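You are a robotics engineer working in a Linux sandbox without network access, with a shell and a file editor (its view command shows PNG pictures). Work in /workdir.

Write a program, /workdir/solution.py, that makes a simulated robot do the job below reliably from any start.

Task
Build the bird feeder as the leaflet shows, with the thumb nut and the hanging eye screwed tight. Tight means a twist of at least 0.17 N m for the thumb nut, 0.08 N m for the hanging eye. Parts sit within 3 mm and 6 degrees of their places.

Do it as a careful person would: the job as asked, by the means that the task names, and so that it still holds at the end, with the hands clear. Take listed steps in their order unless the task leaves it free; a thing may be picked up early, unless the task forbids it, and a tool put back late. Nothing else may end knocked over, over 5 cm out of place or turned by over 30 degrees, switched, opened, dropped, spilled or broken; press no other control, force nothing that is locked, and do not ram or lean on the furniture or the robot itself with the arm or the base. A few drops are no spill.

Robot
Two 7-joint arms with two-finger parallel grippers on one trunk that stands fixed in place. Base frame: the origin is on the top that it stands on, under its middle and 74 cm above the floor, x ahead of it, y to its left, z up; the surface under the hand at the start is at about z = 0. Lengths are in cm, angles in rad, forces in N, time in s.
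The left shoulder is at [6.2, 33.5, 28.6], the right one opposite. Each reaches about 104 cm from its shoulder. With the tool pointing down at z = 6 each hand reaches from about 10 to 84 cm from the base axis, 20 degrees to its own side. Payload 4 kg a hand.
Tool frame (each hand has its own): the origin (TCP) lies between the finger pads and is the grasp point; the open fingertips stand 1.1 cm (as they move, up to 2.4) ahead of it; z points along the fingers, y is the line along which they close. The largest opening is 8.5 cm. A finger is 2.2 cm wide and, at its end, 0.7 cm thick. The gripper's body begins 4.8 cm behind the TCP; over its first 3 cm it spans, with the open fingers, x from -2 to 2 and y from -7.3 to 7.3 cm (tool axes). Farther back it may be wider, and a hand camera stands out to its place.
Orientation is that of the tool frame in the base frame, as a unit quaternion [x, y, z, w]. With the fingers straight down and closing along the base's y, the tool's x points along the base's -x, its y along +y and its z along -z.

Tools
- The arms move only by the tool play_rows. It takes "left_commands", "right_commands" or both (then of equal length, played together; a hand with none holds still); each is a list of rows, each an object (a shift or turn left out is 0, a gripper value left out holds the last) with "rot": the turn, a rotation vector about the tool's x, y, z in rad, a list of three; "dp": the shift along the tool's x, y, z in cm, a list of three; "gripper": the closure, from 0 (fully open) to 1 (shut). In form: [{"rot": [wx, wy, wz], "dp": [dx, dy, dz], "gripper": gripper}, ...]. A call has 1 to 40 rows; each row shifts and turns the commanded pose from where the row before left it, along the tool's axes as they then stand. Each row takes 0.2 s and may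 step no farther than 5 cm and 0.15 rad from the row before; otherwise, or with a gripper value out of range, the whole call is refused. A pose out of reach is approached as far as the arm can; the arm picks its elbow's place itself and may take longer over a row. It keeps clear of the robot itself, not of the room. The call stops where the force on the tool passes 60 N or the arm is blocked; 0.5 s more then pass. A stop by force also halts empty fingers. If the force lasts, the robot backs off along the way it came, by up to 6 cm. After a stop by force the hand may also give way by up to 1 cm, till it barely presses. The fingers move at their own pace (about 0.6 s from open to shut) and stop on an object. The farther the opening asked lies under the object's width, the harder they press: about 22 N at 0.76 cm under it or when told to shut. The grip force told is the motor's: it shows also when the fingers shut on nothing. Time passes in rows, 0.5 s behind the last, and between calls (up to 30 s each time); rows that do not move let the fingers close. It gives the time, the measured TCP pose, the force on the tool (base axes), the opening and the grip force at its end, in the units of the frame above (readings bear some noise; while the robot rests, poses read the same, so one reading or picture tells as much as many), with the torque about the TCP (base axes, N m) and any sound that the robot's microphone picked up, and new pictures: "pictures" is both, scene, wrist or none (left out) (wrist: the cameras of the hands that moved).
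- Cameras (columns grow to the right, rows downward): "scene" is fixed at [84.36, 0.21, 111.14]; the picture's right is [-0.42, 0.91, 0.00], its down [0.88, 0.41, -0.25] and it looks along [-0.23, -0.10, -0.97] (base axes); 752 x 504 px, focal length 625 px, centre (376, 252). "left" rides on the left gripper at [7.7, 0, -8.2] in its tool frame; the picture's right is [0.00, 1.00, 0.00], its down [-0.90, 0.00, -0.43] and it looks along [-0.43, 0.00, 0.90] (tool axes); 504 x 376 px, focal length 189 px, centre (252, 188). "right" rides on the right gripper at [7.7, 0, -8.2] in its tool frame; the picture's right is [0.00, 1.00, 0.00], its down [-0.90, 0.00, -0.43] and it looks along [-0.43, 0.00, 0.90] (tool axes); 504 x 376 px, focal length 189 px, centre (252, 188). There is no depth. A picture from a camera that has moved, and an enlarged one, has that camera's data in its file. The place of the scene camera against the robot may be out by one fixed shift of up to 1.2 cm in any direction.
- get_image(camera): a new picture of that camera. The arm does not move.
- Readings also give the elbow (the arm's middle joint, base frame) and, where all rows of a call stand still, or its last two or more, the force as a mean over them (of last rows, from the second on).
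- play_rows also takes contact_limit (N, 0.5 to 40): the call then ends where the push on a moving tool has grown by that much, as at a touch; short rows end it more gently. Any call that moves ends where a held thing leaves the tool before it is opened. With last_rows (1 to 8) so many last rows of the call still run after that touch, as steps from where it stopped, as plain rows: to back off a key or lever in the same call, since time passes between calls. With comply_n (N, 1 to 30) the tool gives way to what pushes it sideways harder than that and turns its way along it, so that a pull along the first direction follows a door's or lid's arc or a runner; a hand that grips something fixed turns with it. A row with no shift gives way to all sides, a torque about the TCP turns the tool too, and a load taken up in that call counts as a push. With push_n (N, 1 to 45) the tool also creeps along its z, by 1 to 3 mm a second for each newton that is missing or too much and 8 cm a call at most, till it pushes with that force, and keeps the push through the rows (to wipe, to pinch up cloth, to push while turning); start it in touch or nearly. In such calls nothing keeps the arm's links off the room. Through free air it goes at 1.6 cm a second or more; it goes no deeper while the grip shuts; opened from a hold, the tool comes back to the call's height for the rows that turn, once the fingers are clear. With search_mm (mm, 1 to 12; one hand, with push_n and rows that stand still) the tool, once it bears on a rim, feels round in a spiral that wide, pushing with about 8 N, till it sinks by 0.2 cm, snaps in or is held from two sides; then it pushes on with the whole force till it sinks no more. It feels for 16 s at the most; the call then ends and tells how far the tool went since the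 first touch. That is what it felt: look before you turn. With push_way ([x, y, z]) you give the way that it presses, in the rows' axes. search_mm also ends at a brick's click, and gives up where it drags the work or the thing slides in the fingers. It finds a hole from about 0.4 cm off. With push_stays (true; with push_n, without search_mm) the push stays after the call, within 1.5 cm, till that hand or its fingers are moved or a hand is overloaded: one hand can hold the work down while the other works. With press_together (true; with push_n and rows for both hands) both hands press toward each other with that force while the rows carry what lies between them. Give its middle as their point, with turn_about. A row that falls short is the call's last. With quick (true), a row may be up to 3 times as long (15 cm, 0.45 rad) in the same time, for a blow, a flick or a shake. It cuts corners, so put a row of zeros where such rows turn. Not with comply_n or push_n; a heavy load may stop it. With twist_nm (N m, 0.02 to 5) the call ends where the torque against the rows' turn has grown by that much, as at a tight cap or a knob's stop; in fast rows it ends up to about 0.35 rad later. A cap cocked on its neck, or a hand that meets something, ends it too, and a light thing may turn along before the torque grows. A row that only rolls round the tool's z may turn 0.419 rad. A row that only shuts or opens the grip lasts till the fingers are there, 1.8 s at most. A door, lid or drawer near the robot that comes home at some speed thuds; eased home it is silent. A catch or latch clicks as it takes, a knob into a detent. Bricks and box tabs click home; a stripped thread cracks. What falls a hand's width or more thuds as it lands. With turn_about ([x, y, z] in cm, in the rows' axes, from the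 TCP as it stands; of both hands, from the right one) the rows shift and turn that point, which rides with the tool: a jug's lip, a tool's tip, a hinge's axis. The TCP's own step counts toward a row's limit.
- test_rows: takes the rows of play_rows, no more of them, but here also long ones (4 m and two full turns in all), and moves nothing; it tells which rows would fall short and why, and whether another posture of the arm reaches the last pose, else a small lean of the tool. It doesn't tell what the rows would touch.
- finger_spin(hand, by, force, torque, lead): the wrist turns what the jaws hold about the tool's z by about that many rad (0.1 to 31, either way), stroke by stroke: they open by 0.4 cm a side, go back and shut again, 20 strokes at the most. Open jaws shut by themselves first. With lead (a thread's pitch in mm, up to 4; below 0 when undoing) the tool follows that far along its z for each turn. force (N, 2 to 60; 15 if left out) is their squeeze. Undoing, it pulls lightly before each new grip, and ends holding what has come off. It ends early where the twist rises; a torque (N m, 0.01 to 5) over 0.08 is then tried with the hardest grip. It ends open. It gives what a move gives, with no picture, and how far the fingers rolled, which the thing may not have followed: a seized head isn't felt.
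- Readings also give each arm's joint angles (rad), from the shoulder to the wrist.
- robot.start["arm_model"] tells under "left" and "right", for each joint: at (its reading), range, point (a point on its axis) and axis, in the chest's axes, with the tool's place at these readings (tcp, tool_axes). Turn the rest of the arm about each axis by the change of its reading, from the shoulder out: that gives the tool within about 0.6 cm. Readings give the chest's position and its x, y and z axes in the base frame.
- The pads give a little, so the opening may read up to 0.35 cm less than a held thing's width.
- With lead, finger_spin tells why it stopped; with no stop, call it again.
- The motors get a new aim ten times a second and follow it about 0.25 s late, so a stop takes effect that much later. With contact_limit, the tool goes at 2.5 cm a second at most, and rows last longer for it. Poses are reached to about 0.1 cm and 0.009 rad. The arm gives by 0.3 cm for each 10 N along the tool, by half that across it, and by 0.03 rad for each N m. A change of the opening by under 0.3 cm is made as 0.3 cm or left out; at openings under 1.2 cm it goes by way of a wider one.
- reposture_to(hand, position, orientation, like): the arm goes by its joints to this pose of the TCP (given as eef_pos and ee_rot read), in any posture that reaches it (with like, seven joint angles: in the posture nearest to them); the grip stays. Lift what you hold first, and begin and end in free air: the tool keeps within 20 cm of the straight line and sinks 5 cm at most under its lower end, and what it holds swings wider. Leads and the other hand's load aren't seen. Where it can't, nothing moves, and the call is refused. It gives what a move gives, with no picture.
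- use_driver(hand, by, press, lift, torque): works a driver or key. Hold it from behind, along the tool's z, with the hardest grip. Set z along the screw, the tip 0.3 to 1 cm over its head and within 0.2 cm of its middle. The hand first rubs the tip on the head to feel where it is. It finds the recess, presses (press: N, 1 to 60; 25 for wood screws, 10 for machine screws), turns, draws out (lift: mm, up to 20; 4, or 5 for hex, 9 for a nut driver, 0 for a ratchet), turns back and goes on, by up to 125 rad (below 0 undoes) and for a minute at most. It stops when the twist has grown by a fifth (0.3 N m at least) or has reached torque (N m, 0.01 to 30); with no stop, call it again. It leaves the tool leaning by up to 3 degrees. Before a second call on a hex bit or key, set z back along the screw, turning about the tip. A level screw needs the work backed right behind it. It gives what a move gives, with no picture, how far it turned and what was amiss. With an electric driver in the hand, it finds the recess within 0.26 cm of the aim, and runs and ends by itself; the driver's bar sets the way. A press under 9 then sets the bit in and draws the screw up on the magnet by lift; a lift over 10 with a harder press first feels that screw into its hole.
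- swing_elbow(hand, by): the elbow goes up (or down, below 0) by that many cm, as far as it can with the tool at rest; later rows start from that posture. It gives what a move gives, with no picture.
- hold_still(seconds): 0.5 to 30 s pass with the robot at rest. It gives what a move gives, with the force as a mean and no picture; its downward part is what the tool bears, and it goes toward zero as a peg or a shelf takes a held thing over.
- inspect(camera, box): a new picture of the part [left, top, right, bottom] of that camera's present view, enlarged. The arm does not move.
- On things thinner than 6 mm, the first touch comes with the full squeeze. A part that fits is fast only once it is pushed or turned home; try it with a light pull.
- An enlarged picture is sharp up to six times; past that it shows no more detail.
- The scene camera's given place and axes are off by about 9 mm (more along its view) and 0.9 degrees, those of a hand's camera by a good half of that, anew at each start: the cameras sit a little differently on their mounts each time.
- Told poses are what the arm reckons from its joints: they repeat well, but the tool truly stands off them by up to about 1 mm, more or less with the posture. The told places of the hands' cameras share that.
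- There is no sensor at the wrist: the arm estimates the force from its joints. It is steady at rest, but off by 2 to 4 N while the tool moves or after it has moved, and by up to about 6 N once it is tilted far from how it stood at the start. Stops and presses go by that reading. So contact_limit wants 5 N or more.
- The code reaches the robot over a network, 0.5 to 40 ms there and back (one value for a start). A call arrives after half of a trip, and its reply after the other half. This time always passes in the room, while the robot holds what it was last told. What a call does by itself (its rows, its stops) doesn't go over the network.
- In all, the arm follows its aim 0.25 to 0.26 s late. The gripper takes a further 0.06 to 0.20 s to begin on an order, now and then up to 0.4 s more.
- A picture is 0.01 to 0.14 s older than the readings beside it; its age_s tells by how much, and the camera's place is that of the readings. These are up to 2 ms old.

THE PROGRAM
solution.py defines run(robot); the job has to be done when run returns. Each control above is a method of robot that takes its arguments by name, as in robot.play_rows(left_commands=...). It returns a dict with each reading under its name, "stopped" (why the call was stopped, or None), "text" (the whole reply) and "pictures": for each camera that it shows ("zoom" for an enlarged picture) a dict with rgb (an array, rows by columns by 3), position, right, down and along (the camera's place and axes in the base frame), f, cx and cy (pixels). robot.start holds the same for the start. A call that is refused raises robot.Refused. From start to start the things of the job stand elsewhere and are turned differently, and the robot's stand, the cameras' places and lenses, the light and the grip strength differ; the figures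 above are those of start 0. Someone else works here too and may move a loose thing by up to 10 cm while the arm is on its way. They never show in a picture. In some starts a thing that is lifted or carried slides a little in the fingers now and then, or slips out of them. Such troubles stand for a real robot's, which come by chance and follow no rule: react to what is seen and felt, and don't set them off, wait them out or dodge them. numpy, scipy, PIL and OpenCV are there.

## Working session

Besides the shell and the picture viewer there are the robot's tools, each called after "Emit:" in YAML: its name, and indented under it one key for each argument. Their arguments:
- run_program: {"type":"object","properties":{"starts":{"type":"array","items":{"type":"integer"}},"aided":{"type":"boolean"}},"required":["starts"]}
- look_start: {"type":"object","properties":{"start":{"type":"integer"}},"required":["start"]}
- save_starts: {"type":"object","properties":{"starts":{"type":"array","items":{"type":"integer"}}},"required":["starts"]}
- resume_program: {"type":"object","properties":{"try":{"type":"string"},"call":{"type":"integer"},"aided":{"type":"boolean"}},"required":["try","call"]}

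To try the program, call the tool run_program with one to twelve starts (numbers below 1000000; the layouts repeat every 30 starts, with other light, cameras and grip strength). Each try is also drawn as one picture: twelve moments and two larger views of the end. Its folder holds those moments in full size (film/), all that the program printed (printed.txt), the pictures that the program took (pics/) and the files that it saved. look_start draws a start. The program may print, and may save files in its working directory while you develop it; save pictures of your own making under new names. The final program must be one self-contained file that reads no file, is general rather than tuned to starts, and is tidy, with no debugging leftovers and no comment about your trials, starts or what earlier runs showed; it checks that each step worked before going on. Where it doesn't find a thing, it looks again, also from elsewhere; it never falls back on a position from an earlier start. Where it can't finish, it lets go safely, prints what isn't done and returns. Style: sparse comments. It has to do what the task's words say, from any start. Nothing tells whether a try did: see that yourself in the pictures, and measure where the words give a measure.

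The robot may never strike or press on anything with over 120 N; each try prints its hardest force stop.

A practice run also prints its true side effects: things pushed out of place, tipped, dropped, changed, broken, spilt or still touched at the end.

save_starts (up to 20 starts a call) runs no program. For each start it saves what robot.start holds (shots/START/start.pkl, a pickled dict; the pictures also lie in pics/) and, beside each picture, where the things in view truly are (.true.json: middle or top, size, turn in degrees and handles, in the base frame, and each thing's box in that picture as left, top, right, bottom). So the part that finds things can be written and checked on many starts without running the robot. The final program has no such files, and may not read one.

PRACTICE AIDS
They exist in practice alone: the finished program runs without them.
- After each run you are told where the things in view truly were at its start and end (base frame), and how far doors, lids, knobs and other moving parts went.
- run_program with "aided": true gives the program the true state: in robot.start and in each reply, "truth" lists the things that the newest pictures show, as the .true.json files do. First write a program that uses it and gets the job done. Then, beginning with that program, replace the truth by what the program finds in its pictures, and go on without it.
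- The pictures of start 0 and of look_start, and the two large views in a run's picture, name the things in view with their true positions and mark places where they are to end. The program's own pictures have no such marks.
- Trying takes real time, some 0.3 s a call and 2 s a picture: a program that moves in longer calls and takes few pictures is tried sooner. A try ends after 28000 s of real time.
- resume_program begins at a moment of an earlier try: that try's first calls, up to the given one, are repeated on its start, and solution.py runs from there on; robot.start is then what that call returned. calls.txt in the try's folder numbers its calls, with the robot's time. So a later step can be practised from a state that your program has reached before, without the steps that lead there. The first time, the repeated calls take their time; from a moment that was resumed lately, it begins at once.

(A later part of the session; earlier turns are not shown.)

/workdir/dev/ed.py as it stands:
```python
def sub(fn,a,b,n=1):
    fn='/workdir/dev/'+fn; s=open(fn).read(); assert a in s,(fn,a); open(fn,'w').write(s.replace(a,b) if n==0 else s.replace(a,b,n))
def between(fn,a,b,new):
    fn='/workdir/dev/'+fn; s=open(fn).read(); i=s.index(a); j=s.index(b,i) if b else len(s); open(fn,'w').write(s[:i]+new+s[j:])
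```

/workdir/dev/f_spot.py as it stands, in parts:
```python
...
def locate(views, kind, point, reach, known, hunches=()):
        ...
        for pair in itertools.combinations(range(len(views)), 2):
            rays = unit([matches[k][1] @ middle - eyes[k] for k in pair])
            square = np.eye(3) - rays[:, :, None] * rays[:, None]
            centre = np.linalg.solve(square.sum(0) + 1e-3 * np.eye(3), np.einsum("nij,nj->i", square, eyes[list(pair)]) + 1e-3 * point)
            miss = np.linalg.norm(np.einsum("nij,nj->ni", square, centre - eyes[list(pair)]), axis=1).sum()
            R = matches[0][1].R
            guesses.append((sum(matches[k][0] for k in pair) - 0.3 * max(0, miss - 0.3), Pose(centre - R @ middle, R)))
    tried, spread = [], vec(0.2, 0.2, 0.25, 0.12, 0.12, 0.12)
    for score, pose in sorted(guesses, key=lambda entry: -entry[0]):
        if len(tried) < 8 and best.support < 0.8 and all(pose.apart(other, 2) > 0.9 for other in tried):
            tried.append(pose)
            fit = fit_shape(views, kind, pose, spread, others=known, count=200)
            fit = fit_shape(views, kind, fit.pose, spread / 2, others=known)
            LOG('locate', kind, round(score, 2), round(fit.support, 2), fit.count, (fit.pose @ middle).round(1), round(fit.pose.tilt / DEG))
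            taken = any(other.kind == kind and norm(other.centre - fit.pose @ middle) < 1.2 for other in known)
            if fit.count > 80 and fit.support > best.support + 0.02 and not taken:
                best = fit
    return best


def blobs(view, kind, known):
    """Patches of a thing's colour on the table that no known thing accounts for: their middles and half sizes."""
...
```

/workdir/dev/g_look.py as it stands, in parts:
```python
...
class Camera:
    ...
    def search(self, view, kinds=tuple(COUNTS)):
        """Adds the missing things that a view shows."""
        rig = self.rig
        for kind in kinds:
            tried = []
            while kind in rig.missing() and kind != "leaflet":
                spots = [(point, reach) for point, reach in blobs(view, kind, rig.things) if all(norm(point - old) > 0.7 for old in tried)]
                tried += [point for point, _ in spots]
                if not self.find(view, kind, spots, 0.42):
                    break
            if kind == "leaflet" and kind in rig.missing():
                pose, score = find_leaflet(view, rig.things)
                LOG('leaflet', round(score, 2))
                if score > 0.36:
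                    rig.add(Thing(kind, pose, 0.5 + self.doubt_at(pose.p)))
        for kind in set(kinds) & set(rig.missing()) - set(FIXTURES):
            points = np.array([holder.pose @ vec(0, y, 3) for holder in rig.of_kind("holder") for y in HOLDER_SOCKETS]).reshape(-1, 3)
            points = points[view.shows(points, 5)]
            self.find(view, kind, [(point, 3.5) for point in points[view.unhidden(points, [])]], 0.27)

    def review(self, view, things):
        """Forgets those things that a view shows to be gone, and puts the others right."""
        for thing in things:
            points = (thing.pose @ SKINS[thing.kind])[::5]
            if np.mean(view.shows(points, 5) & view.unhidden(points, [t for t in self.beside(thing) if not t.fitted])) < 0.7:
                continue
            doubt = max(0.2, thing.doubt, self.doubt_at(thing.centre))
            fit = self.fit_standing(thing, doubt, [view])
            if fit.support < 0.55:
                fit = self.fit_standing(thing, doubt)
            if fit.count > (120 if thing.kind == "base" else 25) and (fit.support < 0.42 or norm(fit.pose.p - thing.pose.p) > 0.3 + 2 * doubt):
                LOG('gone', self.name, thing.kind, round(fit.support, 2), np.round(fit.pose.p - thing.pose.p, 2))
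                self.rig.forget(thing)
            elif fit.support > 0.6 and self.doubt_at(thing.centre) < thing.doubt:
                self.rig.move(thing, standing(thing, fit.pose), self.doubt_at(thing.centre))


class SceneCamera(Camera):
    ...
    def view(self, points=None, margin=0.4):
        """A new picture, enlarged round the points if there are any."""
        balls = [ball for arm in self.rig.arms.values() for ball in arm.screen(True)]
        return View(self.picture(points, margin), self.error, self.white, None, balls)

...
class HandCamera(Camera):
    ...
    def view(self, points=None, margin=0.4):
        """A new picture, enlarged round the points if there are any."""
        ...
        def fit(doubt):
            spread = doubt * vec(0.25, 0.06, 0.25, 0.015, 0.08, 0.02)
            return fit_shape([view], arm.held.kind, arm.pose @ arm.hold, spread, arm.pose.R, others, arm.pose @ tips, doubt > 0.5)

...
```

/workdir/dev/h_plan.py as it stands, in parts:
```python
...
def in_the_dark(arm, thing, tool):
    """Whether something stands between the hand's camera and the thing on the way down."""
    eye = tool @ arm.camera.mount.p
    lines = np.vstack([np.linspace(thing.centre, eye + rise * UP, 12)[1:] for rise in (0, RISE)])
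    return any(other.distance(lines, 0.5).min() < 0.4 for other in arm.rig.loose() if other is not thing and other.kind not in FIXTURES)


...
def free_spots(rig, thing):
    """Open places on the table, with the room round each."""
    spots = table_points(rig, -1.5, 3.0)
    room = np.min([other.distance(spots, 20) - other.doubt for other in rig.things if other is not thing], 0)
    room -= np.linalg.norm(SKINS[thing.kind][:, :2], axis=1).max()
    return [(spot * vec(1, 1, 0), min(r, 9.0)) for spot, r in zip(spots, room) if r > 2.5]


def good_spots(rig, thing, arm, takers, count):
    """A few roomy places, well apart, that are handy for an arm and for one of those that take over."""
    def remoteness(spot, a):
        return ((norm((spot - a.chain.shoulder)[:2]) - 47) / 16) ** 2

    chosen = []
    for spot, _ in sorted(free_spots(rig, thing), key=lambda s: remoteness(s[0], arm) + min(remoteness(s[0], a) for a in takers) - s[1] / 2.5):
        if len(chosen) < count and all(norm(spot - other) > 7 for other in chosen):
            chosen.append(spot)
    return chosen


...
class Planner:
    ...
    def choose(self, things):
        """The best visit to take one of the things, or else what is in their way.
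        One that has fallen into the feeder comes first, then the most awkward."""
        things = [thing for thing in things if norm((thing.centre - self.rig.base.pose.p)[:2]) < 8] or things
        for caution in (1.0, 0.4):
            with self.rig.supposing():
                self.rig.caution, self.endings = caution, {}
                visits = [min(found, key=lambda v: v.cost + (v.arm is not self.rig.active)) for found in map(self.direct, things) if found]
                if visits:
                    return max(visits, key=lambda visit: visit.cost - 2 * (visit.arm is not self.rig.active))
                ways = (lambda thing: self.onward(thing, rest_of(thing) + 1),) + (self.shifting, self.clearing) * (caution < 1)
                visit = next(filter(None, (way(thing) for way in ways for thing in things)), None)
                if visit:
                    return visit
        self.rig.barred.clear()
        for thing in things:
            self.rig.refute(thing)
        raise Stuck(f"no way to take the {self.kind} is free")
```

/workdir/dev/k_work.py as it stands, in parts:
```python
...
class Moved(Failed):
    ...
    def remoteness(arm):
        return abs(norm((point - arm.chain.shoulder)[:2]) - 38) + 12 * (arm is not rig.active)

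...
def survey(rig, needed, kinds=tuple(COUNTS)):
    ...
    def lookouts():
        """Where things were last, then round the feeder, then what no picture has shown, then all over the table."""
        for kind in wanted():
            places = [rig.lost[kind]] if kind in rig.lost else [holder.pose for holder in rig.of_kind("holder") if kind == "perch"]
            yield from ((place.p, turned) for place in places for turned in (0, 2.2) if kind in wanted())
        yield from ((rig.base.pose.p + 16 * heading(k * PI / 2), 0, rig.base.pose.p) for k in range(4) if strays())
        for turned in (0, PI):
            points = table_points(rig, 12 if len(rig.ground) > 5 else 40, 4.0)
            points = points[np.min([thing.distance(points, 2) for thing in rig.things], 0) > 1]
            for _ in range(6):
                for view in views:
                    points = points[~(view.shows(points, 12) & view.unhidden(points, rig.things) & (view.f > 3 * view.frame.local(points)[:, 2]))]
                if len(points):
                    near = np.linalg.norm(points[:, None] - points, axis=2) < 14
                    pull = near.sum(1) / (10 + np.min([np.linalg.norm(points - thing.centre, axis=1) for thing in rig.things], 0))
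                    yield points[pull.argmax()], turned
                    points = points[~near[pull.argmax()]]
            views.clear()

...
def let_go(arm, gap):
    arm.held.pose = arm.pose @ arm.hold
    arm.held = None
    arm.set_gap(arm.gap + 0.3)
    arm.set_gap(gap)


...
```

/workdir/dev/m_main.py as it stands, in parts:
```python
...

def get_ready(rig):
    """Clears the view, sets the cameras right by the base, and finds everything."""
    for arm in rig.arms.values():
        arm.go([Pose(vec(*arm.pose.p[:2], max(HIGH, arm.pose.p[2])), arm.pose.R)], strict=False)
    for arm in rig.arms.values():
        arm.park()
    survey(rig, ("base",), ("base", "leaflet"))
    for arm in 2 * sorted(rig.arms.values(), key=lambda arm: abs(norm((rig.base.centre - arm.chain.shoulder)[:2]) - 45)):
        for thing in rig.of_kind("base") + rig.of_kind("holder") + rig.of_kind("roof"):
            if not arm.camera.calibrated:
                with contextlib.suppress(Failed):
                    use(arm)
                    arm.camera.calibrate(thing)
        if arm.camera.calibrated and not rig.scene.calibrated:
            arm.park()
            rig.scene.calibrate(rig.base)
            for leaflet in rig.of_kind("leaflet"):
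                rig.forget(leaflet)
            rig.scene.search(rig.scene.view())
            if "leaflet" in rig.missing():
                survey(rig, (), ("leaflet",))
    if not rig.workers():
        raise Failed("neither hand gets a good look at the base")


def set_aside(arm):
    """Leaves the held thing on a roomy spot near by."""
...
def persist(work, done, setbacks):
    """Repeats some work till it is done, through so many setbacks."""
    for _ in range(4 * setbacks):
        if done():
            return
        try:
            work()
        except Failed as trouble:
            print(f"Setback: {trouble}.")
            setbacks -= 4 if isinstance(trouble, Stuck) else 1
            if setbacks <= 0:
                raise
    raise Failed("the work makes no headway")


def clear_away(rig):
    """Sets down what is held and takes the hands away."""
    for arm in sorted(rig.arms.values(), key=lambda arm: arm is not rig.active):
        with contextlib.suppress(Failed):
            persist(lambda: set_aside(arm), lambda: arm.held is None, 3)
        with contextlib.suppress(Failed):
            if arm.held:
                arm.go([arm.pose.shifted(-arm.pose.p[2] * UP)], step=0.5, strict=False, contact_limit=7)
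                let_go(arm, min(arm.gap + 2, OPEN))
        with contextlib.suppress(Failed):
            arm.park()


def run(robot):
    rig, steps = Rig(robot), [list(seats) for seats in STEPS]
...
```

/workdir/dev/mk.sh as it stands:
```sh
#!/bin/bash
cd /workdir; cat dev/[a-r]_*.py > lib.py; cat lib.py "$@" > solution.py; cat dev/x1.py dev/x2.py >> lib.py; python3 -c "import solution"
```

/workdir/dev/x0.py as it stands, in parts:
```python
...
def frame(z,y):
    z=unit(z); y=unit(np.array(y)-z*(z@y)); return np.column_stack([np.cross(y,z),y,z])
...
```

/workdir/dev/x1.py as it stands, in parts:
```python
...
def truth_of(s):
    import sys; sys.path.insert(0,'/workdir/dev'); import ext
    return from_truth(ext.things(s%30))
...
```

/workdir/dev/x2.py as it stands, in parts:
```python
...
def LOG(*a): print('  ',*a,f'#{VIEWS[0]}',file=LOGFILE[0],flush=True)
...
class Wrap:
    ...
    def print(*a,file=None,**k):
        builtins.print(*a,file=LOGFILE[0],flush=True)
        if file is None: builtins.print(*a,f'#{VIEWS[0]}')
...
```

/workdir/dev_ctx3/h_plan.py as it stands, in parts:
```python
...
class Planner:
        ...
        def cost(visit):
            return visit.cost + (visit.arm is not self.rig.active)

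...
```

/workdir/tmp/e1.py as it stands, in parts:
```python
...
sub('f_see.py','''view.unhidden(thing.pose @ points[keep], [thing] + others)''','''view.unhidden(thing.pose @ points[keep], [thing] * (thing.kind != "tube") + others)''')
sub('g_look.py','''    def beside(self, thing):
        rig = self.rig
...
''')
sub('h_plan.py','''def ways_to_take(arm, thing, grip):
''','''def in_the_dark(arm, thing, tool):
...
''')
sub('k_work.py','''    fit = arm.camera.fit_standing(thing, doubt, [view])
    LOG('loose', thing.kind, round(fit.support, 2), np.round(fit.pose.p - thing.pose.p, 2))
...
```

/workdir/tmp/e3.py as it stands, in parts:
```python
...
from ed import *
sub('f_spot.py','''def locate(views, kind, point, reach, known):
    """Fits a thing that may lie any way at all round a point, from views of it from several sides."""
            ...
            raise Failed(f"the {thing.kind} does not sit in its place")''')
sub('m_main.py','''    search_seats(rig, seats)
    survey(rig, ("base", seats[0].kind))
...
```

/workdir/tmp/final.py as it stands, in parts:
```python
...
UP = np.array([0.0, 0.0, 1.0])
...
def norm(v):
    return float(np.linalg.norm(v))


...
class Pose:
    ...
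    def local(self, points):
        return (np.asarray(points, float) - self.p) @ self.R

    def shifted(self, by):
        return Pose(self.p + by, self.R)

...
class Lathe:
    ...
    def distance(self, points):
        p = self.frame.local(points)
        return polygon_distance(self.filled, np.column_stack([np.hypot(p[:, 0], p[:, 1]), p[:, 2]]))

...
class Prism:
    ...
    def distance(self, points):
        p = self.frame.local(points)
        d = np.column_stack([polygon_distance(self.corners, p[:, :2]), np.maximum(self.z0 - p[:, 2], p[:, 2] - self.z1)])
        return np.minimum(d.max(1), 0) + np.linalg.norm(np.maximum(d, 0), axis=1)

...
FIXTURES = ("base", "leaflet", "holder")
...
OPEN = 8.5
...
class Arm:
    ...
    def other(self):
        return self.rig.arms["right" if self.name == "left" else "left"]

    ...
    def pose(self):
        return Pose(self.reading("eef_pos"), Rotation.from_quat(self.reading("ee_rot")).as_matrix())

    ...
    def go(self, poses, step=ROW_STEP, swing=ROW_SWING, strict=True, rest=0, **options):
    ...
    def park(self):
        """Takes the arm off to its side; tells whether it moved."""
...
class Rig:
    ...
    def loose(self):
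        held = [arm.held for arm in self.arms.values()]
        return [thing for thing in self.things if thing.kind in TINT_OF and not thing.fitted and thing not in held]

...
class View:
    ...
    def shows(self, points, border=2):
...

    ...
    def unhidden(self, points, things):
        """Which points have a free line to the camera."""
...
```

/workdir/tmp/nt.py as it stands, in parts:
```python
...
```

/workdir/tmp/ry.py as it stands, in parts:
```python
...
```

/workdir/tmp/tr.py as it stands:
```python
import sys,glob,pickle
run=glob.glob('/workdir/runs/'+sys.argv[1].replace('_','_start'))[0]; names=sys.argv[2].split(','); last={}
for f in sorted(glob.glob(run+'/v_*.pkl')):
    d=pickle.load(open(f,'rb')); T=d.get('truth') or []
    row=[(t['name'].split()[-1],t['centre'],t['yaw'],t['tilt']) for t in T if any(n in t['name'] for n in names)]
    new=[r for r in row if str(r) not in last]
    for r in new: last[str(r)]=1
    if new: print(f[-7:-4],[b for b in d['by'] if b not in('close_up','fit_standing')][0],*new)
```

```bash
cd /workdir && python3 - <<'E'
import sys; sys.path.insert(0,'/workdir/dev')
from ed import *
sub('g_look.py','''spots = [(point, reach) for point, reach in blobs(view, kind, rig.things) if all(norm(point - old) > 0.7 for old in tried)]''','''spots = [spot for spot in blobs(view, kind, rig.things) if all(norm(spot[0] - old) > 0.7 for old in tried)]''')
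sub('g_look.py','''            if fit.count > (120 if thing.kind == "base" else 25) and (fit.support < 0.42 or norm(fit.pose.p - thing.pose.p) > 0.3 + 2 * doubt):
''','''            in_sight = fit.count > (120 if thing.kind == "base" else 25)
            if in_sight and (fit.support < 0.42 or norm(fit.pose.p - thing.pose.p) > 0.3 + 2 * doubt):
''')
sub('h_plan.py','''    return any(other.distance(lines, 0.5).min() < 0.4 for other in arm.rig.loose() if other is not thing and other.kind not in FIXTURES)
''','''    others = [other for other in arm.rig.loose() if other is not thing and other.kind not in FIXTURES]
    return any(other.distance(lines, 0.5).min() < 0.4 for other in others)
''')
sub('h_plan.py','''    chosen = []
    for spot, _ in sorted(free_spots(rig, thing), key=lambda s: remoteness(s[0], arm) + min(remoteness(s[0], a) for a in takers) - s[1] / 2.5):
''','''    def cost(spot, room):
        return remoteness(spot, arm) + min(remoteness(spot, a) for a in takers) - room / 2.5

    chosen = []
    for spot, _ in sorted(free_spots(rig, thing), key=lambda entry: cost(*entry)):
''')
sub('h_plan.py','''        for caution in (1.0, 0.4):
''','''        active = self.rig.active
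        for caution in (1.0, 0.4):
''')
sub('h_plan.py','''v.cost + (v.arm is not self.rig.active)) for found''','''v.cost + (v.arm is not active)) for found''')
sub('h_plan.py','''2 * (visit.arm is not self.rig.active))''','''2 * (visit.arm is not active))''')
sub('k_work.py','''                    points = points[~(view.shows(points, 12) & view.unhidden(points, rig.things) & (view.f > 3 * view.frame.local(points)[:, 2]))]
''','''                    sharp = view.f > 3 * view.frame.local(points)[:, 2]
                    points = points[~(sharp & view.shows(points, 12) & view.unhidden(points, rig.things))]
''')
sub('f_spot.py','for score, pose in sorted(guesses','for _, pose in sorted(guesses')
sub('f_spot.py',"LOG('locate', kind, round(score, 2), ","LOG('locate', kind, ")
sub('m_main.py','''def get_ready(rig):''','''# A poor picture can also make a fit fail in its arithmetic.
TROUBLES = (Failed, ArithmeticError, ValueError, LookupError, cv2.error)


def get_ready(rig):''')
sub('m_main.py','''        except Failed as trouble:
            print(f"Setback: {trouble}.")
''','''        except TROUBLES as trouble:
            print(f"Setback: {trouble}.")
            LOG('' if isinstance(trouble, Failed) else print('BUG', __import__('traceback').format_exc()[-900:]))
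''')
sub('m_main.py','''    except Failed as trouble:
        print(f"Stopped''','''    except TROUBLES as trouble:
        print(f"Stopped''')
between('m_main.py','def clear_away','def run','''def clear_away(rig):
    """Sets down what is held and takes the hands away."""
    for arm in sorted(rig.arms.values(), key=lambda arm: arm is not rig.active):
        with contextlib.suppress(*TROUBLES):
            persist(lambda: set_aside(arm), lambda: arm.held is None, 3)
        with contextlib.suppress(*TROUBLES):
            if arm.held:
                arm.go([arm.pose.shifted(-arm.pose.p[2] * UP)], step=0.5, strict=False, contact_limit=7)
                let_go(arm, min(arm.gap + 2, OPEN))
        with contextlib.suppress(*TROUBLES):
            arm.park()


''')
E
bash dev/mk.sh dev/x1.py dev/x2.py dev/t_all.py && OMP_NUM_THREADS=1 python3 tmp/plan.py 7
```

```text
7 pe:r*> pe:r> pe:r> pe:r^l> co:l*> ri:l>* tu:l> ri:l> tu:l> ro:r> nu:r>* ey:l^r> sim 357 cpu 14
```

Emit:
run_program:
  starts: [301,302,303,304,308,311,316,321,329,337]
  aided: true

```text
start 301: the program ran to its end; ended at 1007 s after 683 calls; force stops 0; side effects: none; picture: runs/038_start301/film.png
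truly, at the start (base frame, cm): feeder base middle [49.7, -10.1, 11.3], turned 140.0 degrees; perch middle [63.1, 0.8, 2.3], turned -61.0 degrees; perch middle [82.4, -33.8, 2.3], turned -155.0 degrees; perch middle [65.8, -20.3, 3.5], turned -144.0 degrees; perch middle [78.4, -12.9, 2.3], turned 132.0 degrees; seed cone middle [21.1, 0.9, 1.4], turned 28.0 degrees; port ring middle [33.1, 12.1, 1.6], turned -143.0 degrees; seed tube middle [43.7, -28.3, 2.8], turned 136.0 degrees; port ring middle [29.9, 23.3, 1.6], turned -75.0 degrees; seed tube middle [41.6, 6.1, 2.8], turned 128.0 degrees; feeder roof middle [64.9, -42.6, 2.3], turned -79.0 degrees; thumb nut middle [40.0, -2.0, 0.8], turned 122.0 degrees; hanging eye middle [73.9, -5.5, 0.8], turned 173.0 degrees; leaflet middle [37.8, -47.8, 13.3], turned 126.0 degrees; perch holder middle [62.1, -20.8, 1.1], turned 119.0 degrees
truly, at the end (base frame, cm): feeder base middle [49.7, -10.1, 11.3], turned 139.0 degrees; perch middle [49.2, -3.9, 3.1], turned -176.0 degrees; perch middle [50.1, -16.3, 3.1], turned 4.0 degrees; perch middle [43.5, -10.6, 3.1], turned -86.0 degrees; perch middle [55.9, -9.6, 3.1], turned -86.0 degrees; seed cone middle [49.6, -10.2, 2.9], turned 29.0 degrees; port ring middle [49.7, -10.2, 9.7], turned -41.0 degrees; seed tube middle [49.7, -10.1, 13.3], turned 110.0 degrees; port ring middle [49.6, -10.1, 2.4], turned 141.0 degrees; seed tube middle [49.7, -10.2, 6.0], turned 118.0 degrees; feeder roof middle [49.7, -10.0, 17.7], turned -75.0 degrees; thumb nut middle [49.7, -10.1, 20.7], turned 75.0 degrees; hanging eye middle [49.7, -10.1, 23.8], turned -25.0 degrees; leaflet middle [37.8, -47.8, 13.3], turned 126.0 degrees
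The feeder is built. #238

start 302: the program ran to its end; ended at 937 s after 678 calls; force stops 0; side effects: none; picture: runs/038_start302/film.png
truly, at the start (base frame, cm): feeder base middle [52.8, 0.0, 11.3], turned -67.0 degrees; perch middle [41.6, -16.1, 2.3], turned 158.0 degrees; perch middle [52.5, -23.4, 2.3], turned 120.0 degrees; perch middle [45.5, -22.7, 2.3], turned -43.0 degrees; perch middle [80.4, -31.7, 2.3], turned 26.0 degrees; seed cone middle [27.1, -1.0, 1.4], turned 58.0 degrees; port ring middle [45.3, 13.9, 1.6], turned -49.0 degrees; seed tube middle [37.7, 21.0, 2.8], turned -168.0 degrees; port ring middle [23.2, 20.2, 1.6], turned 113.0 degrees; seed tube middle [28.3, 8.3, 2.8], turned 144.0 degrees; feeder roof middle [90.0, -24.9, 2.3], turned -143.0 degrees; thumb nut middle [48.0, 20.3, 0.8], turned 46.0 degrees; hanging eye middle [71.2, -4.2, 0.8], turned 45.0 degrees; perch holder middle [64.3, -20.5, 1.1], turned 135.0 degrees; leaflet middle [39.4, -47.3, 13.3], turned 116.0 degrees
truly, at the end (base frame, cm): feeder base middle [52.8, 0.0, 11.3], turned -68.0 degrees; perch middle [58.6, -2.3, 3.1], turned 67.0 degrees; perch middle [55.2, 5.7, 3.1], turned -23.0 degrees; seed cone middle [52.8, 0.0, 2.9], turned 110.0 degrees; port ring middle [52.8, 0.1, 9.7], turned -68.0 degrees; seed tube middle [52.8, 0.1, 6.0], turned 154.0 degrees; port ring middle [52.8, 0.0, 2.4], turned -68.0 degrees; seed tube middle [52.8, 0.0, 13.3], turned 152.0 degrees; feeder roof middle [52.8, 0.0, 17.7], turned -166.0 degrees; thumb nut middle [52.8, 0.0, 20.7], turned 42.0 degrees; hanging eye middle [52.8, 0.0, 23.8], turned 83.0 degrees; leaflet middle [39.4, -47.3, 13.3], turned 116.0 degrees
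The feeder is built. #260

start 303: the program ran to its end; ended at 959 s after 602 calls; force stops 0; side effects: none; picture: runs/038_start303/film.png
truly, at the start (base frame, cm): feeder base middle [47.3, -4.4, 11.3], turned -56.0 degrees; perch middle [67.9, -10.3, 2.3], turned -130.0 degrees; perch middle [73.2, -40.8, 2.3], turned -137.0 degrees; perch middle [66.6, -29.7, 2.3], turned 136.0 degrees; perch middle [56.3, -25.9, 2.3], turned -73.0 degrees; seed cone middle [59.3, 8.1, 1.4], turned 108.0 degrees; port ring middle [44.9, 22.6, 1.6], turned 94.0 degrees; seed tube middle [22.1, -11.4, 2.8], turned -65.0 degrees; port ring middle [41.3, -23.6, 1.6], turned 92.0 degrees; seed tube middle [23.2, -0.3, 2.8], turned -78.0 degrees; feeder roof middle [84.4, -28.3, 2.3], turned 34.0 degrees; thumb nut middle [44.4, 11.1, 0.8], turned -175.0 degrees; hanging eye middle [57.4, -13.6, 0.8], turned 165.0 degrees; leaflet middle [57.2, -50.0, 13.3], turned 134.0 degrees; perch holder middle [65.2, -20.2, 1.1], turned 136.0 degrees
truly, at the end (base frame, cm): feeder base middle [47.3, -4.5, 11.3], turned -56.0 degrees; perch middle [48.5, 1.6, 3.1], turned 169.0 degrees; perch middle [41.2, -3.3, 3.1], turned -101.0 degrees; perch middle [46.1, -10.5, 3.1], turned 170.0 degrees; perch middle [53.4, -5.7, 3.1], turned -101.0 degrees; seed cone middle [47.3, -4.5, 2.9], turned 130.0 degrees; port ring middle [47.3, -4.4, 9.7], turned 34.0 degrees; seed tube middle [47.3, -4.5, 6.0], turned 30.0 degrees; port ring middle [47.2, -4.5, 2.4], turned -146.0 degrees; seed tube middle [47.3, -4.5, 13.3], turned -58.0 degrees; feeder roof middle [47.3, -4.5, 17.7], turned 37.0 degrees; thumb nut middle [47.3, -4.5, 20.7], turned 168.0 degrees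; hanging eye middle [47.3, -4.5, 23.8], turned 78.0 degrees
Setback: the cone catches on the way down. #111
The feeder is built. #233

start 304: the program ran to its end; ended at 920 s after 665 calls; force stops 0; side effects: none; picture: runs/038_start304/film.png
truly, at the start (base frame, cm): feeder base middle [47.0, 20.5, 11.3], turned 0.0 degrees; perch middle [60.5, 8.8, 2.3], turned 15.0 degrees; perch middle [70.8, -5.2, 2.3], turned -151.0 degrees; perch middle [69.2, 0.4, 2.3], turned -132.0 degrees; perch middle [69.9, 10.9, 2.3], turned -33.0 degrees; seed cone middle [49.5, 33.9, 1.4], turned 41.0 degrees; port ring middle [64.3, 30.3, 1.6], turned 156.0 degrees; seed tube middle [25.8, 46.0, 2.8], turned 110.0 degrees; port ring middle [64.9, 43.8, 1.6], turned -40.0 degrees; seed tube middle [26.3, 32.6, 2.8], turned 143.0 degrees; feeder roof middle [55.1, -17.9, 2.3], turned 13.0 degrees; thumb nut middle [65.0, 21.7, 0.8], turned 154.0 degrees; hanging eye middle [69.5, -13.5, 0.8], turned 90.0 degrees; perch holder middle [51.0, 0.0, 1.1], turned 90.0 degrees; leaflet middle [21.6, -0.2, 13.3], turned 97.0 degrees
truly, at the end (base frame, cm): feeder base middle [46.9, 20.4, 11.3], turned -3.0 degrees; perch middle [51.5, 24.6, 3.1], turned 132.0 degrees; perch middle [51.0, 15.8, 3.1], turned 42.0 degrees; perch middle [42.2, 16.3, 3.1], turned -49.0 degrees; port ring middle [46.9, 20.5, 2.4], turned 177.0 degrees; port ring middle [46.9, 20.5, 9.7], turned -94.0 degrees; seed tube middle [46.9, 20.5, 6.0], turned -146.0 degrees; feeder roof middle [46.8, 20.5, 17.7], turned 10.0 degrees; thumb nut middle [46.9, 20.4, 20.7], turned 132.0 degrees; hanging eye middle [46.9, 20.4, 23.8], turned -138.0 degrees
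The feeder is built. #239

start 308: the program ran to its end; ended at 1033 s after 678 calls; force stops 0; side effects: none; picture: runs/038_start308/film.png
truly, at the start (base frame, cm): feeder base middle [56.0, -9.4, 11.3], turned 172.0 degrees; perch middle [41.2, -1.4, 2.3], turned 94.0 degrees; perch middle [67.4, -9.1, 2.3], turned -95.0 degrees; perch middle [37.1, -2.7, 2.3], turned -108.0 degrees; perch middle [42.2, -25.2, 2.3], turned 157.0 degrees; seed cone middle [58.8, -23.5, 1.4], turned -11.0 degrees; port ring middle [50.0, -23.9, 1.6], turned -19.0 degrees; seed tube middle [72.9, -0.2, 2.8], turned 139.0 degrees; port ring middle [92.8, -22.1, 1.6], turned 162.0 degrees; seed tube middle [69.9, -30.5, 2.8], turned 164.0 degrees; feeder roof middle [23.3, -9.9, 2.3], turned -112.0 degrees; thumb nut middle [66.6, -22.8, 0.8], turned 114.0 degrees; hanging eye middle [35.2, -31.4, 0.8], turned -47.0 degrees; leaflet middle [40.6, 15.7, 13.3], turned -8.0 degrees; perch holder middle [35.0, -16.0, 1.1], turned 0.0 degrees
truly, at the end (base frame, cm): feeder base middle [55.8, -9.8, 11.3], turned 163.0 degrees; perch middle [61.2, -6.9, 3.1], turned 118.0 degrees; perch middle [50.4, -12.8, 3.1], turned -62.0 degrees; perch middle [58.7, -15.3, 3.1], turned -151.0 degrees; perch middle [52.8, -4.3, 3.1], turned -151.0 degrees; seed cone middle [55.7, -9.8, 2.9], turned -38.0 degrees; port ring middle [55.8, -9.9, 9.7], turned -16.0 degrees; seed tube middle [55.7, -9.9, 6.0], turned 141.0 degrees; port ring middle [55.7, -9.8, 2.4], turned 73.0 degrees; seed tube middle [55.8, -9.9, 13.3], turned 178.0 degrees; feeder roof middle [55.7, -9.8, 17.7], turned 6.0 degrees; thumb nut middle [55.8, -9.8, 20.7], turned 61.0 degrees; hanging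 eye middle [55.8, -9.8, 23.8], turned -151.0 degrees
Setback: the cone catches on the way down. #110
The feeder is built. #251

start 311: the program ran to its end; ended at 968 s after 668 calls; force stops 0; side effects: none; picture: runs/038_start311/film.png
truly, at the start (base frame, cm): feeder base middle [44.0, 2.9, 11.3], turned 129.0 degrees; perch middle [75.7, -8.3, 2.3], turned 38.0 degrees; perch middle [46.8, 18.4, 2.3], turned 48.0 degrees; perch middle [69.5, -4.7, 2.3], turned -66.0 degrees; perch middle [24.6, -5.1, 2.3], turned 55.0 degrees; seed cone middle [55.5, -4.3, 1.4], turned -42.0 degrees; port ring middle [41.7, 21.8, 1.6], turned -48.0 degrees; seed tube middle [14.0, 22.4, 2.8], turned 124.0 degrees; port ring middle [32.0, 12.7, 1.6], turned 99.0 degrees; seed tube middle [33.2, 26.5, 2.8], turned 131.0 degrees; feeder roof middle [72.6, -23.3, 2.3], turned 51.0 degrees; thumb nut middle [22.1, 14.3, 0.8], turned -85.0 degrees; hanging eye middle [48.8, -25.5, 0.8], turned 15.0 degrees; perch holder middle [57.3, -13.4, 1.1], turned 135.0 degrees; leaflet middle [39.2, -44.2, 13.3], turned 127.0 degrees
truly, at the end (base frame, cm): feeder base middle [44.0, 3.0, 11.3], turned 129.0 degrees; perch middle [43.3, -3.2, 3.1], turned 174.0 degrees; perch middle [44.7, 9.2, 3.1], turned 174.0 degrees; perch middle [37.8, 3.7, 3.1], turned -96.0 degrees; perch middle [50.2, 2.3, 3.1], turned 83.0 degrees; seed cone middle [43.9, 3.0, 2.9], turned -44.0 degrees; port ring middle [44.1, 3.0, 9.7], turned -50.0 degrees; seed tube middle [44.0, 3.0, 13.3], turned 89.0 degrees; port ring middle [44.0, 3.1, 2.4], turned 39.0 degrees; seed tube middle [44.0, 3.0, 6.0], turned 80.0 degrees; feeder roof middle [43.9, 3.0, 17.7], turned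 45.0 degrees; thumb nut middle [44.0, 3.0, 20.7], turned -132.0 degrees; hanging eye middle [44.0, 3.0, 23.8], turned 53.0 degrees; leaflet middle [39.2, -44.2, 13.3], turned 127.0 degrees
The feeder is built. #228

start 316: the program ran to its end; ended at 1077 s after 770 calls; force stops 0; side effects: none; picture: runs/038_start316/film.png
truly, at the start (base frame, cm): feeder base middle [36.1, 8.2, 11.3], turned 24.0 degrees; perch middle [63.7, 25.2, 2.3], turned -46.0 degrees; perch middle [25.8, 35.4, 2.3], turned -129.0 degrees; perch middle [65.0, 13.9, 2.3], turned -94.0 degrees; perch middle [55.6, 33.0, 2.3], turned 113.0 degrees; seed cone middle [23.9, 25.1, 1.4], turned -80.0 degrees; port ring middle [19.2, 9.0, 1.6], turned -22.0 degrees; seed tube middle [13.9, -2.1, 2.8], turned 82.0 degrees; port ring middle [14.6, 23.0, 1.6], turned 120.0 degrees; seed tube middle [3.0, 12.1, 2.8], turned -117.0 degrees; feeder roof middle [75.8, 11.4, 2.3], turned 171.0 degrees; thumb nut middle [14.4, 34.6, 0.8], turned -97.0 degrees; hanging eye middle [47.6, 31.3, 0.8], turned -113.0 degrees; leaflet middle [51.6, -21.6, 13.3], turned -172.0 degrees; perch holder middle [55.0, 16.0, 1.1], turned 180.0 degrees
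truly, at the end (base frame, cm): feeder base middle [36.2, 8.2, 11.3], turned 24.0 degrees; perch middle [30.4, 10.4, 3.1], turned -111.0 degrees; perch middle [34.0, 2.4, 3.1], turned 159.0 degrees; perch middle [38.4, 14.0, 3.1], turned 160.0 degrees; perch middle [42.0, 5.9, 3.1], turned 69.0 degrees; seed cone middle [36.2, 8.1, 2.9], turned -117.0 degrees; port ring middle [36.2, 8.1, 2.4], turned -156.0 degrees; seed tube middle [36.3, 8.0, 6.0], turned -6.0 degrees; port ring middle [36.3, 8.0, 9.7], turned 115.0 degrees; feeder roof middle [36.1, 8.2, 17.7], turned -163.0 degrees; thumb nut middle [36.2, 8.2, 20.7], turned 178.0 degrees; hanging eye middle [36.2, 8.2, 23.8], turned -126.0 degrees
Setback: the roof slipped out of the fingers. #176
Setback: the eye slipped out of the fingers. #238
The feeder is built. #271

start 321: the program ran to its end; ended at 929 s after 614 calls; force stops 0; side effects: none; picture: runs/038_start321/film.png
truly, at the start (base frame, cm): feeder base middle [38.7, -10.6, 11.3], turned -82.0 degrees; perch middle [17.9, -30.3, 2.3], turned -6.0 degrees; perch middle [37.3, -26.2, 2.3], turned 113.0 degrees; perch middle [30.8, -34.6, 2.3], turned -85.0 degrees; perch middle [22.8, -36.3, 2.3], turned -121.0 degrees; seed cone middle [83.2, -5.8, 1.4], turned 51.0 degrees; port ring middle [56.9, -29.6, 1.6], turned -68.0 degrees; seed tube middle [62.6, -3.9, 2.8], turned 16.0 degrees; port ring middle [62.0, -19.7, 1.6], turned -88.0 degrees; seed tube middle [72.7, -30.4, 2.8], turned -78.0 degrees; feeder roof middle [9.6, -12.4, 2.3], turned -18.0 degrees; thumb nut middle [68.4, -21.8, 0.8], turned -17.0 degrees; hanging eye middle [39.2, -34.9, 0.8], turned -57.0 degrees; perch holder middle [25.0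, -16.0, 1.1], turned 0.0 degrees; leaflet middle [20.2, 17.2, 13.3], turned 1.0 degrees
truly, at the end (base frame, cm): feeder base middle [38.7, -10.6, 11.3], turned -82.0 degrees; perch middle [42.5, -5.7, 3.1], turned -37.0 degrees; perch middle [34.9, -15.5, 3.1], turned -37.0 degrees; perch middle [33.8, -6.8, 3.1], turned 53.0 degrees; perch middle [43.6, -14.3, 3.1], turned -127.0 degrees; seed cone middle [38.7, -10.6, 2.9], turned 133.0 degrees; port ring middle [38.7, -10.6, 9.7], turned 8.0 degrees; seed tube middle [38.7, -10.5, 13.3], turned 53.0 degrees; port ring middle [38.7, -10.7, 2.4], turned -82.0 degrees; seed tube middle [38.7, -10.6, 6.0], turned -10.0 degrees; feeder roof middle [38.7, -10.6, 17.7], turned -10.0 degrees; thumb nut middle [38.7, -10.6, 20.7], turned -67.0 degrees; hanging eye middle [38.7, -10.6, 23.8], turned 4.0 degrees
Setback: no free way to the place. #47
The feeder is built. #232

start 329: the program ran to its end; ended at 1454 s after 1254 calls; force stops 0; side effects: none; picture: runs/038_start329/film.png
truly, at the start (base frame, cm): feeder base middle [23.1, 24.3, 11.3], turned -162.0 degrees; perch middle [47.9, 39.1, 2.3], turned -11.0 degrees; perch middle [27.7, 59.3, 2.3], turned 100.0 degrees; perch middle [19.6, 46.5, 2.3], turned -24.0 degrees; perch middle [22.8, 57.8, 2.3], turned -44.0 degrees; seed cone middle [16.4, 39.1, 1.4], turned -102.0 degrees; port ring middle [6.4, 17.3, 1.6], turned 23.0 degrees; seed tube middle [-2.5, 24.0, 2.8], turned -177.0 degrees; seed tube middle [10.9, 6.6, 2.8], turned -66.0 degrees; feeder roof middle [58.9, 50.7, 2.3], turned 165.0 degrees; thumb nut middle [10.5, 46.1, 0.8], turned 177.0 degrees; hanging eye middle [38.6, 66.1, 0.8], turned -91.0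 degrees; leaflet middle [58.5, 17.0, 13.3], turned -132.0 degrees; perch holder middle [34.6, 43.1, 1.1], turned -135.0 degrees
truly, at the end (base frame, cm): feeder base middle [23.2, 24.5, 11.3], turned -163.0 degrees; perch middle [17.7, 27.5, 3.1], turned -118.0 degrees; perch middle [28.6, 21.6, 3.1], turned -119.0 degrees; perch middle [26.1, 29.9, 3.1], turned -30.0 degrees; seed cone middle [23.2, 24.5, 2.9], turned -113.0 degrees; port ring middle [23.2, 24.5, 2.4], turned -164.0 degrees; seed tube middle [23.2, 24.5, 6.0], turned -175.0 degrees; feeder roof middle [23.2, 24.5, 17.7], turned -156.0 degrees; thumb nut middle [23.2, 24.5, 20.7], turned -117.0 degrees; hanging eye middle [23.2, 24.5, 23.8], turned -163.0 degrees
Setback: the ring does not sit right in the fingers. #326
Setback: the ring slipped out of the fingers. #326
Setback: the ring is not where it was. #337
Setback: the roof slipped out of the fingers. #409
Setback: the roof slipped out of the fingers. #417
The feeder is built. #482

start 337: the program ran to its end; ended at 999 s after 645 calls; force stops 0; side effects: none; picture: runs/038_start337/film.png
truly, at the start (base frame, cm): feeder base middle [45.0, -9.9, 11.3], turned 59.0 degrees; perch middle [70.4, -29.6, 2.3], turned 70.0 degrees; perch middle [63.6, -0.2, 2.3], turned -57.0 degrees; perch middle [62.9, -28.6, 0.5], turned 18.0 degrees; perch middle [79.7, -25.0, 2.3], turned 148.0 degrees; seed cone middle [62.1, -6.5, 1.4], turned 165.0 degrees; port ring middle [55.7, 5.7, 1.6], turned 127.0 degrees; seed tube middle [23.0, 3.4, 2.8], turned 166.0 degrees; port ring middle [42.1, 16.5, 1.6], turned 41.0 degrees; seed tube middle [33.5, 25.4, 2.8], turned 10.0 degrees; feeder roof middle [62.8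, -37.9, 2.3], turned -26.0 degrees; thumb nut middle [28.0, -4.8, 0.8], turned -105.0 degrees; hanging eye middle [75.6, -12.3, 0.8], turned -163.0 degrees; perch holder middle [54.6, -25.5, 1.1], turned 118.0 degrees; leaflet middle [43.8, -50.3, 13.3], turned 145.0 degrees
truly, at the end (base frame, cm): feeder base middle [44.9, -9.9, 11.3], turned 58.0 degrees; perch middle [43.4, -3.9, 3.1], turned 13.0 degrees; perch middle [38.8, -11.3, 3.1], turned -76.0 degrees; perch middle [50.9, -8.5, 3.1], turned -77.0 degrees; perch middle [46.3, -16.0, 3.1], turned -167.0 degrees; seed cone middle [44.9, -10.0, 2.9], turned -173.0 degrees; port ring middle [44.8, -10.0, 2.4], turned -122.0 degrees; port ring middle [44.8, -9.9, 9.7], turned -122.0 degrees; seed tube middle [44.8, -9.9, 6.0], turned 24.0 degrees; feeder roof middle [44.9, -9.9, 17.7], turned -26.0 degrees; thumb nut middle [44.9, -9.9, 20.7], turned -121.0 degrees; hanging eye middle [44.9, -9.9, 23.8], turned -46.0 degrees; leaflet middle [43.8, -50.3, 13.3], turned 145.0 degrees
Setback: the nut is not where it was. #206
The feeder is built. #255
```

```bash
cd /workdir; for s in 303 308; do grep -B9 -A12 "cone catches" runs/038_start$s/log.txt | cut -c1-200; python3 tmp/tr.py 038_$s cone,base | cut -c1-140; done; python3 tmp/ry.py 038;  python3 tmp/nt.py 038
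```

```text
   closed 1.68 0.84 [ 0.05 -0.02  0.03] #105
   hold 0.85 [-0.03  0.01 -0.01] [-0.  -0.1  0.1] 1.68 #106
   -- call 223 t 257.3 #106
   base 0.92 [ 0.047 -0.091 -0.008] #108
   hold 0.88 [0.04 0.01 0.01] [-0.   0.2  0. ] 1.68 #109
   base 0.91 [ 0.    -0.009 -0.003] #110
   lower [-0.03 -0.04 -0.07] [0.9 2.7 2.3] #110
   hold 0.86 [-0.03 -0.   -0.  ] [ 0.  -0.1 -0. ] 1.68 #111
   lower [-0.05  0.01  3.85] [2.1 2.2 0.1] #111
Setback: the cone catches on the way down.
    #111
   -- call 235 t 279.1 #111
   base 0.92 [-0.045 -0.05  -0.005] #113
   hold 0.88 [-0.01  0.   -0.  ] [-0. -0.  0.] 1.68 #114
   base 0.93 [-0.007 -0.006 -0.   ] #115
   lower [-0.03  0.04 -0.18] [0.2 0.5 0. ] #115
   hold 0.88 [-0.  0.  0.] [ 0. -0. -0.] 1.68 #116
   lower [-0.04  0.05 -0.24] [0.4 0.  2.8] #116
   lower [ 0.01  0.06 -0.03] [0.9 0.  7. ] #116
   hold 0.84 [-0.01  0.    0.01] [-0.  -0.2  0. ] 1.68 #117
   after 0.97 [ 0.    0.07 -0.11] 0.5 t 301.3 #118
   -- call 253 t 301.3 #118
001 complete ('base', [47.3, -4.4, 11.3], -56.0, 0) ('cone', [59.3, 8.1, 1.4], 108.0, 0)
105 grasp ('cone', [59.3, 8.2, 1.4], 109.0, 0)
106 fit_held ('cone', [59.3, 8.1, 8.4], 110.0, 0)
107 line_up ('cone', [47.2, -4.4, 31.0], 129.0, 0)
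109 fit_held ('cone', [47.3, -4.6, 26.5], 129.0, 0)
111 fit_held ('cone', [47.3, -4.5, 22.4], 129.0, 1)
112 line_up ('cone', [47.3, -4.6, 31.1], 130.0, 1)
114 fit_held ('cone', [47.3, -4.7, 26.6], 130.0, 1)
116 fit_held ('cone', [47.2, -4.5, 22.3], 130.0, 1)
117 fit_held ('cone', [47.3, -4.5, 2.9], 130.0, 1)
118 seat_part ('cone', [47.3, -4.5, 2.9], 130.0, 0)
232 screw ('base', [47.3, -4.5, 11.3], -56.0, 0)
   closed 1.77 0.91 [0.03 0.05 0.04] #104
   hold 0.9 [ 0.04 -0.01  0.02] [ 0.  0. -0.] 1.77 #105
   -- call 240 t 279.8 #105
   base 0.96 [ 0.083  0.054 -0.017] #107
   hold 0.92 [-0.03 -0.01 -0.  ] [ 0.1 -0.4 -0.1] 1.77 #108
   base 0.96 [ 0.009  0.004 -0.011] #109
   lower [-0.03 -0.04 -0.2 ] [0.5 3.6 2.6] #109
   hold 0.94 [-0.2  -0.01  0.13] [ 0.1 -4.9 -0.1] 1.77 #110
   lower [-0.07 -0.01  0.36] [ 2.6  3.7 -1.5] #110
Setback: the cone catches on the way down.
    #110
   -- call 252 t 303.6 #110
   LAY [ 60. -27.   0.] 0 #110
   hold 0.95 [-0.19  0.   -0.12] [-0.3 -5.2  0.3] 1.63 #113
   -- call 263 t 313.9 #114
   TAKE cone right [ 60. -27.   1.] False 1.0 313.9 #115
   loose cone 0.99 454 [ 0.01  0.03 -0.11] #118
   loose cone 0.94 510 [-0.01  0.   -0.08] #119
   closed 1.68 0.92 [0.03 0.18 0.04] #120
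   hold 0.92 [-0.02 -0.   -0.  ] [ 0.  -0.2 -0. ] 1.68 #121
   -- call 277 t 324.5 #121
   base 0.91 [-0.22  -0.213 -0.009] #123
001 complete ('base', [56.0, -9.4, 11.3], 172.0, 0) ('cone', [58.8, -23.5, 1.4], -11.0, 0)
104 grasp ('cone', [58.7, -23.5, 1.4], -11.0, 0)
105 fit_held ('cone', [58.7, -23.5, 8.4], -11.0, 0)
106 line_up ('cone', [55.9, -9.5, 31.0], -19.0, 0)
107 line_up ('cone', [55.9, -9.6, 31.0], -19.0, 0)
108 fit_held ('cone', [55.9, -9.6, 26.4], -19.0, 0)
110 fit_held ('cone', [55.9, -9.5, 22.3], -21.0, 5)
111 check_surroundings ('base', [55.8, -9.7, 11.3], 173.0, 0) ('cone', [59.9, -27.5, 8.8], -22.0, 4)
112 check_surroundings ('cone', [59.9, -27.5, 8.7], -22.0, 4)
114 lay ('cone', [59.9, -27.6, 1.4], -22.0, 0)
120 grasp ('cone', [59.7, -27.6, 1.4], -22.0, 0)
121 fit_held ('cone', [59.7, -27.5, 8.4], -22.0, 0)
122 line_up ('cone', [55.7, -9.5, 31.0], -29.0, 0)
124 fit_held ('cone', [55.5, -9.8, 26.4], -29.0, 1)
125 line_up ('cone', [55.5, -9.8, 26.4], -29.0, 0)
126 fit_held ('cone', [55.7, -9.8, 22.3], -30.0, 0)
127 fit_held ('cone', [55.7, -9.7, 2.9], -29.0, 0)
214 screw ('base', [55.8, -9.7, 11.3], 172.0, 0)
249 fit_held ('base', [55.8, -9.6, 11.3], 172.0, 0)
250 screw ('base', [55.8, -9.8, 11.3], 163.0, 0) ('cone', [55.7, -9.8, 2.9], -38.0, 0)
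038_start301 {2.4: [(5, 0), (6, 1), (12, 2)], 9.7: [(7, 0), (7, -1), (12, 0)]}
038_start302 {2.4: [(5, -1), (12, 0)], 9.7: [(7, -1), (12, 0)]}
038_start303 {2.4: [(5, 0), (5, 1), (11, 0)], 9.7: [(7, 0)]}
038_start304 {2.4: [(5, 0)], 9.7: [(7, 0), (12, -1)]}
038_start308 {2.4: [(5, -1), (11, 0)], 9.7: [(7, 0), (11, 1)]}
038_start311 {2.4: [(5, 0)], 9.7: [(7, 1)]}
038_start316 {2.4: [(5, 0)], 9.7: [(7, 1)]}
038_start321 {2.4: [(5, 0)], 9.7: [(7, 0)]}
038_start329 {2.4: [(5, 4), (5, -1), (5, 0), (11, -1)], 9.7: [(7, 1)]}
038_start337 {2.4: [(5, 0)], 9.7: [(7, 0)]}
038_start301 left 0.55 turns 6.0 True [0.192, 0.035] total 6.04 0.81 [-0.03 -0.05 -0.09] 0. | eye 4.0
038_start302 left 0.67 turns 4.09 False [12.2, 0.035] total 6.04 0.81 [-0.01 -0.02 -0.02] 0. | eye 3.99
038_start303 left 0.54 turns 0.59 False [12.601, 12.601, 9.407, 6.283] total 7.1 0.75 [-0.02  0.03 -0.11] 0. | eye 4.01
038_start304 left 0.54 turns 6.0 True [0.367, 0.017] total 6.06 0.84 [ 0.07 -0.02  0.  ] 0. | eye 4.01
038_start308 left 0.61 turns 1.06 False [12.601, 12.601, 5.917, 0.017] total 6.01 0.69 [ 0.01  0.03 -0.09] 0. | eye 4.01
038_start311 left 0.68 turns 6.0 True [0.192, 0.017] total 6.03 0.74 [-0.02  0.03 -0.05] 0. | eye 4.0
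038_start316 left 0.66 turns 5.71 False [2.374, 0.035] total 6.09 0.8 [-0.02  0.05 -0.11] 0.0 | eye 4.0
038_start321 left 0.61 turns 1.8 False [12.601, 12.601, 1.623, 0.017] total 6.07 0.75 [-0.01 -0.04  0.03] 0. | eye 4.05
038_start329 left 0.62 turns 6.0 True [0.96, 0.035] total 6.16 0.82 [-0.02 -0.04  0.05] 0. | eye 4.0
038_start337 left 0.58 turns 0.3 False [12.601, 12.601, 10.734, 0.017] total 6.02 0.83 [0.01 0.   0.03] 0.0 t | eye 4.0
```

```bash
cd /workdir && grep -n "TAKE\|LAY\|Setback\|cal \|scene " runs/038_start329/log.txt | grep -v confirm | cut -c1-130
```

```text
9:   cal right base 5 0.35 [-0.07 -0.11  0.5 ] [23.095 24.409  0.   ] yaw 17.84 tilt [0. 0.] 43.4 #15
15:   scene 0.88 [-1.53  1.29  0.14] #19
60:   cal left base 5 0.51 [-0.16  0.27 -0.09] [23.209 24.373  0.   ] yaw 17.79 tilt [0. 0.] 102.1 #44
79:   TAKE perch left [20. 46.  4.] False 1.0 117.4 #52
92:   TAKE perch left [23. 58.  4.] False 1.0 150.5 #65
105:   TAKE perch left [28. 59.  4.] False 1.0 175.9 #78
118:   TAKE perch left [48. 39.  4.] False 1.0 204.2 #91
124:   LAY [33. 33.  0.] 0 #97
127:   TAKE perch right [33. 33.  4.] False 1.0 226.4 #102
133:   LAY [-3. 15.  0.] 0 #108
136:   TAKE perch right [-3. 15.  4.] False 1.0 259.6 #113
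142:   LAY [-3. 15.  0.] 0 #119
145:   TAKE perch right [-3. 15.  4.] False 1.0 278.8 #124
151:   LAY [-3. 15.  0.] 0 #130
154:   TAKE perch right [-3. 15.  4.] False 1.0 296.8 #135
160:   LAY [-3. 15.  0.] 0 #141
163:   TAKE perch right [-3. 15.  4.] False 1.0 314.4 #146
169:   LAY [-3. 15.  0.] 0 #152
172:   TAKE perch right [-3. 15.  4.] False 1.0 331.6 #157
178:   LAY [-3. 15.  0.] 0 #163
181:   TAKE perch right [-3. 15.  4.] False 1.0 349.2 #168
187:   LAY [-3. 15.  0.] 0 #174
190:   TAKE perch right [-3. 15.  4.] False 1.0 366.6 #179
196:   LAY [-3. 15.  0.] 0 #185
199:   TAKE perch right [-3. 15.  4.] False 1.0 385.9 #190
205:   LAY [-3. 15.  0.] 0 #196
208:   TAKE perch right [-3. 15.  4.] False 1.0 403.6 #201
214:   LAY [-3. 15.  0.] 0 #207
217:   TAKE perch right [-3. 15.  4.] False 1.0 421.3 #212
223:   LAY [-3. 15.  0.] 0 #218
226:   TAKE perch right [-3. 15.  4.] False 1.0 439.9 #223
232:   LAY [-3. 15.  0.] 0 #229
235:   TAKE perch right [-3. 15.  4.] False 1.0 457.5 #234
241:   LAY [-3. 15.  0.] 0 #240
244:   TAKE perch right [-3. 15.  4.] False 1.0 475.7 #245
250:   LAY [-3. 15.  0.] 0 #251
253:   TAKE perch right [-3. 15.  4.] False 1.0 493.6 #256
259:   LAY [-3. 15.  0.] 0 #262
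262:   TAKE perch right [-3. 15.  4.] False 1.0 511.0 #267
268:   LAY [-3. 15.  0.] 0 #273
271:   TAKE perch right [-3. 15.  4.] False 1.0 529.9 #278
277:   LAY [-3. 15.  0.] 0 #284
280:   TAKE perch right [-3. 15.  4.] False 1.0 547.7 #289
301:   TAKE cone right [16. 39.  1.] False 1.0 592.9 #302
322:   TAKE ring right [ 6. 17.  2.] False 1.0 647.1 #316
326:   TAKE ring right [ 6. 17.  2.] False 1.0 655.1 #320
334:Setback: the ring does not sit right in the fingers.
337:   LAY [ 3. 15.  0.] 0 #326
339:Setback: the ring slipped out of the fingers.
346:   TAKE ring right [ 5. 15.  2.] False 1.0 677.8 #329
350:   TAKE ring right [ 5. 15.  2.] False 1.0 690.7 #333
354:Setback: the ring is not where it was.
363:   TAKE ring right [-2. 12.  2.] False 1.0 721.6 #341
367:   TAKE ring right [-2. 12.  2.] False 1.0 728.3 #345
397:   TAKE tube right [-3. 24.  3.] False 1.0 787.1 #360
424:   TAKE ring right [-11.  13.   2.] False 1.0 861.8 #373
430:   TAKE ring right [-12.  13.   2.] False 1.0 875.5 #377
451:   TAKE tube right [11.  7.  3.] False 1.0 912.9 #390
465:   TAKE roof left [59. 51.  3.] False 1.0 946.0 #403
473:Setback: the roof slipped out of the fingers.
478:   TAKE roof left [59. 52.  3.] False 1.0 968.2 #411
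486:Setback: the roof slipped out of the fingers.
491:   TAKE roof left [62. 51.  3.] False 1.0 981.0 #419
506:   TAKE nut left [11. 46.  1.] False 1.0 1013.0 #433
515:   LAY [48. 54.  0.] 0 #439
518:   TAKE nut left [48. 54.  1.] False 1.0 1048.0 #444
552:   TAKE eye left [40. 66.  1.] False 1.0 1265.6 #458
563:   LAY [48. 54.  0.] 0 #464
571:   TAKE eye left [48. 54.  1.] False 1.0 1313.4 #469
```

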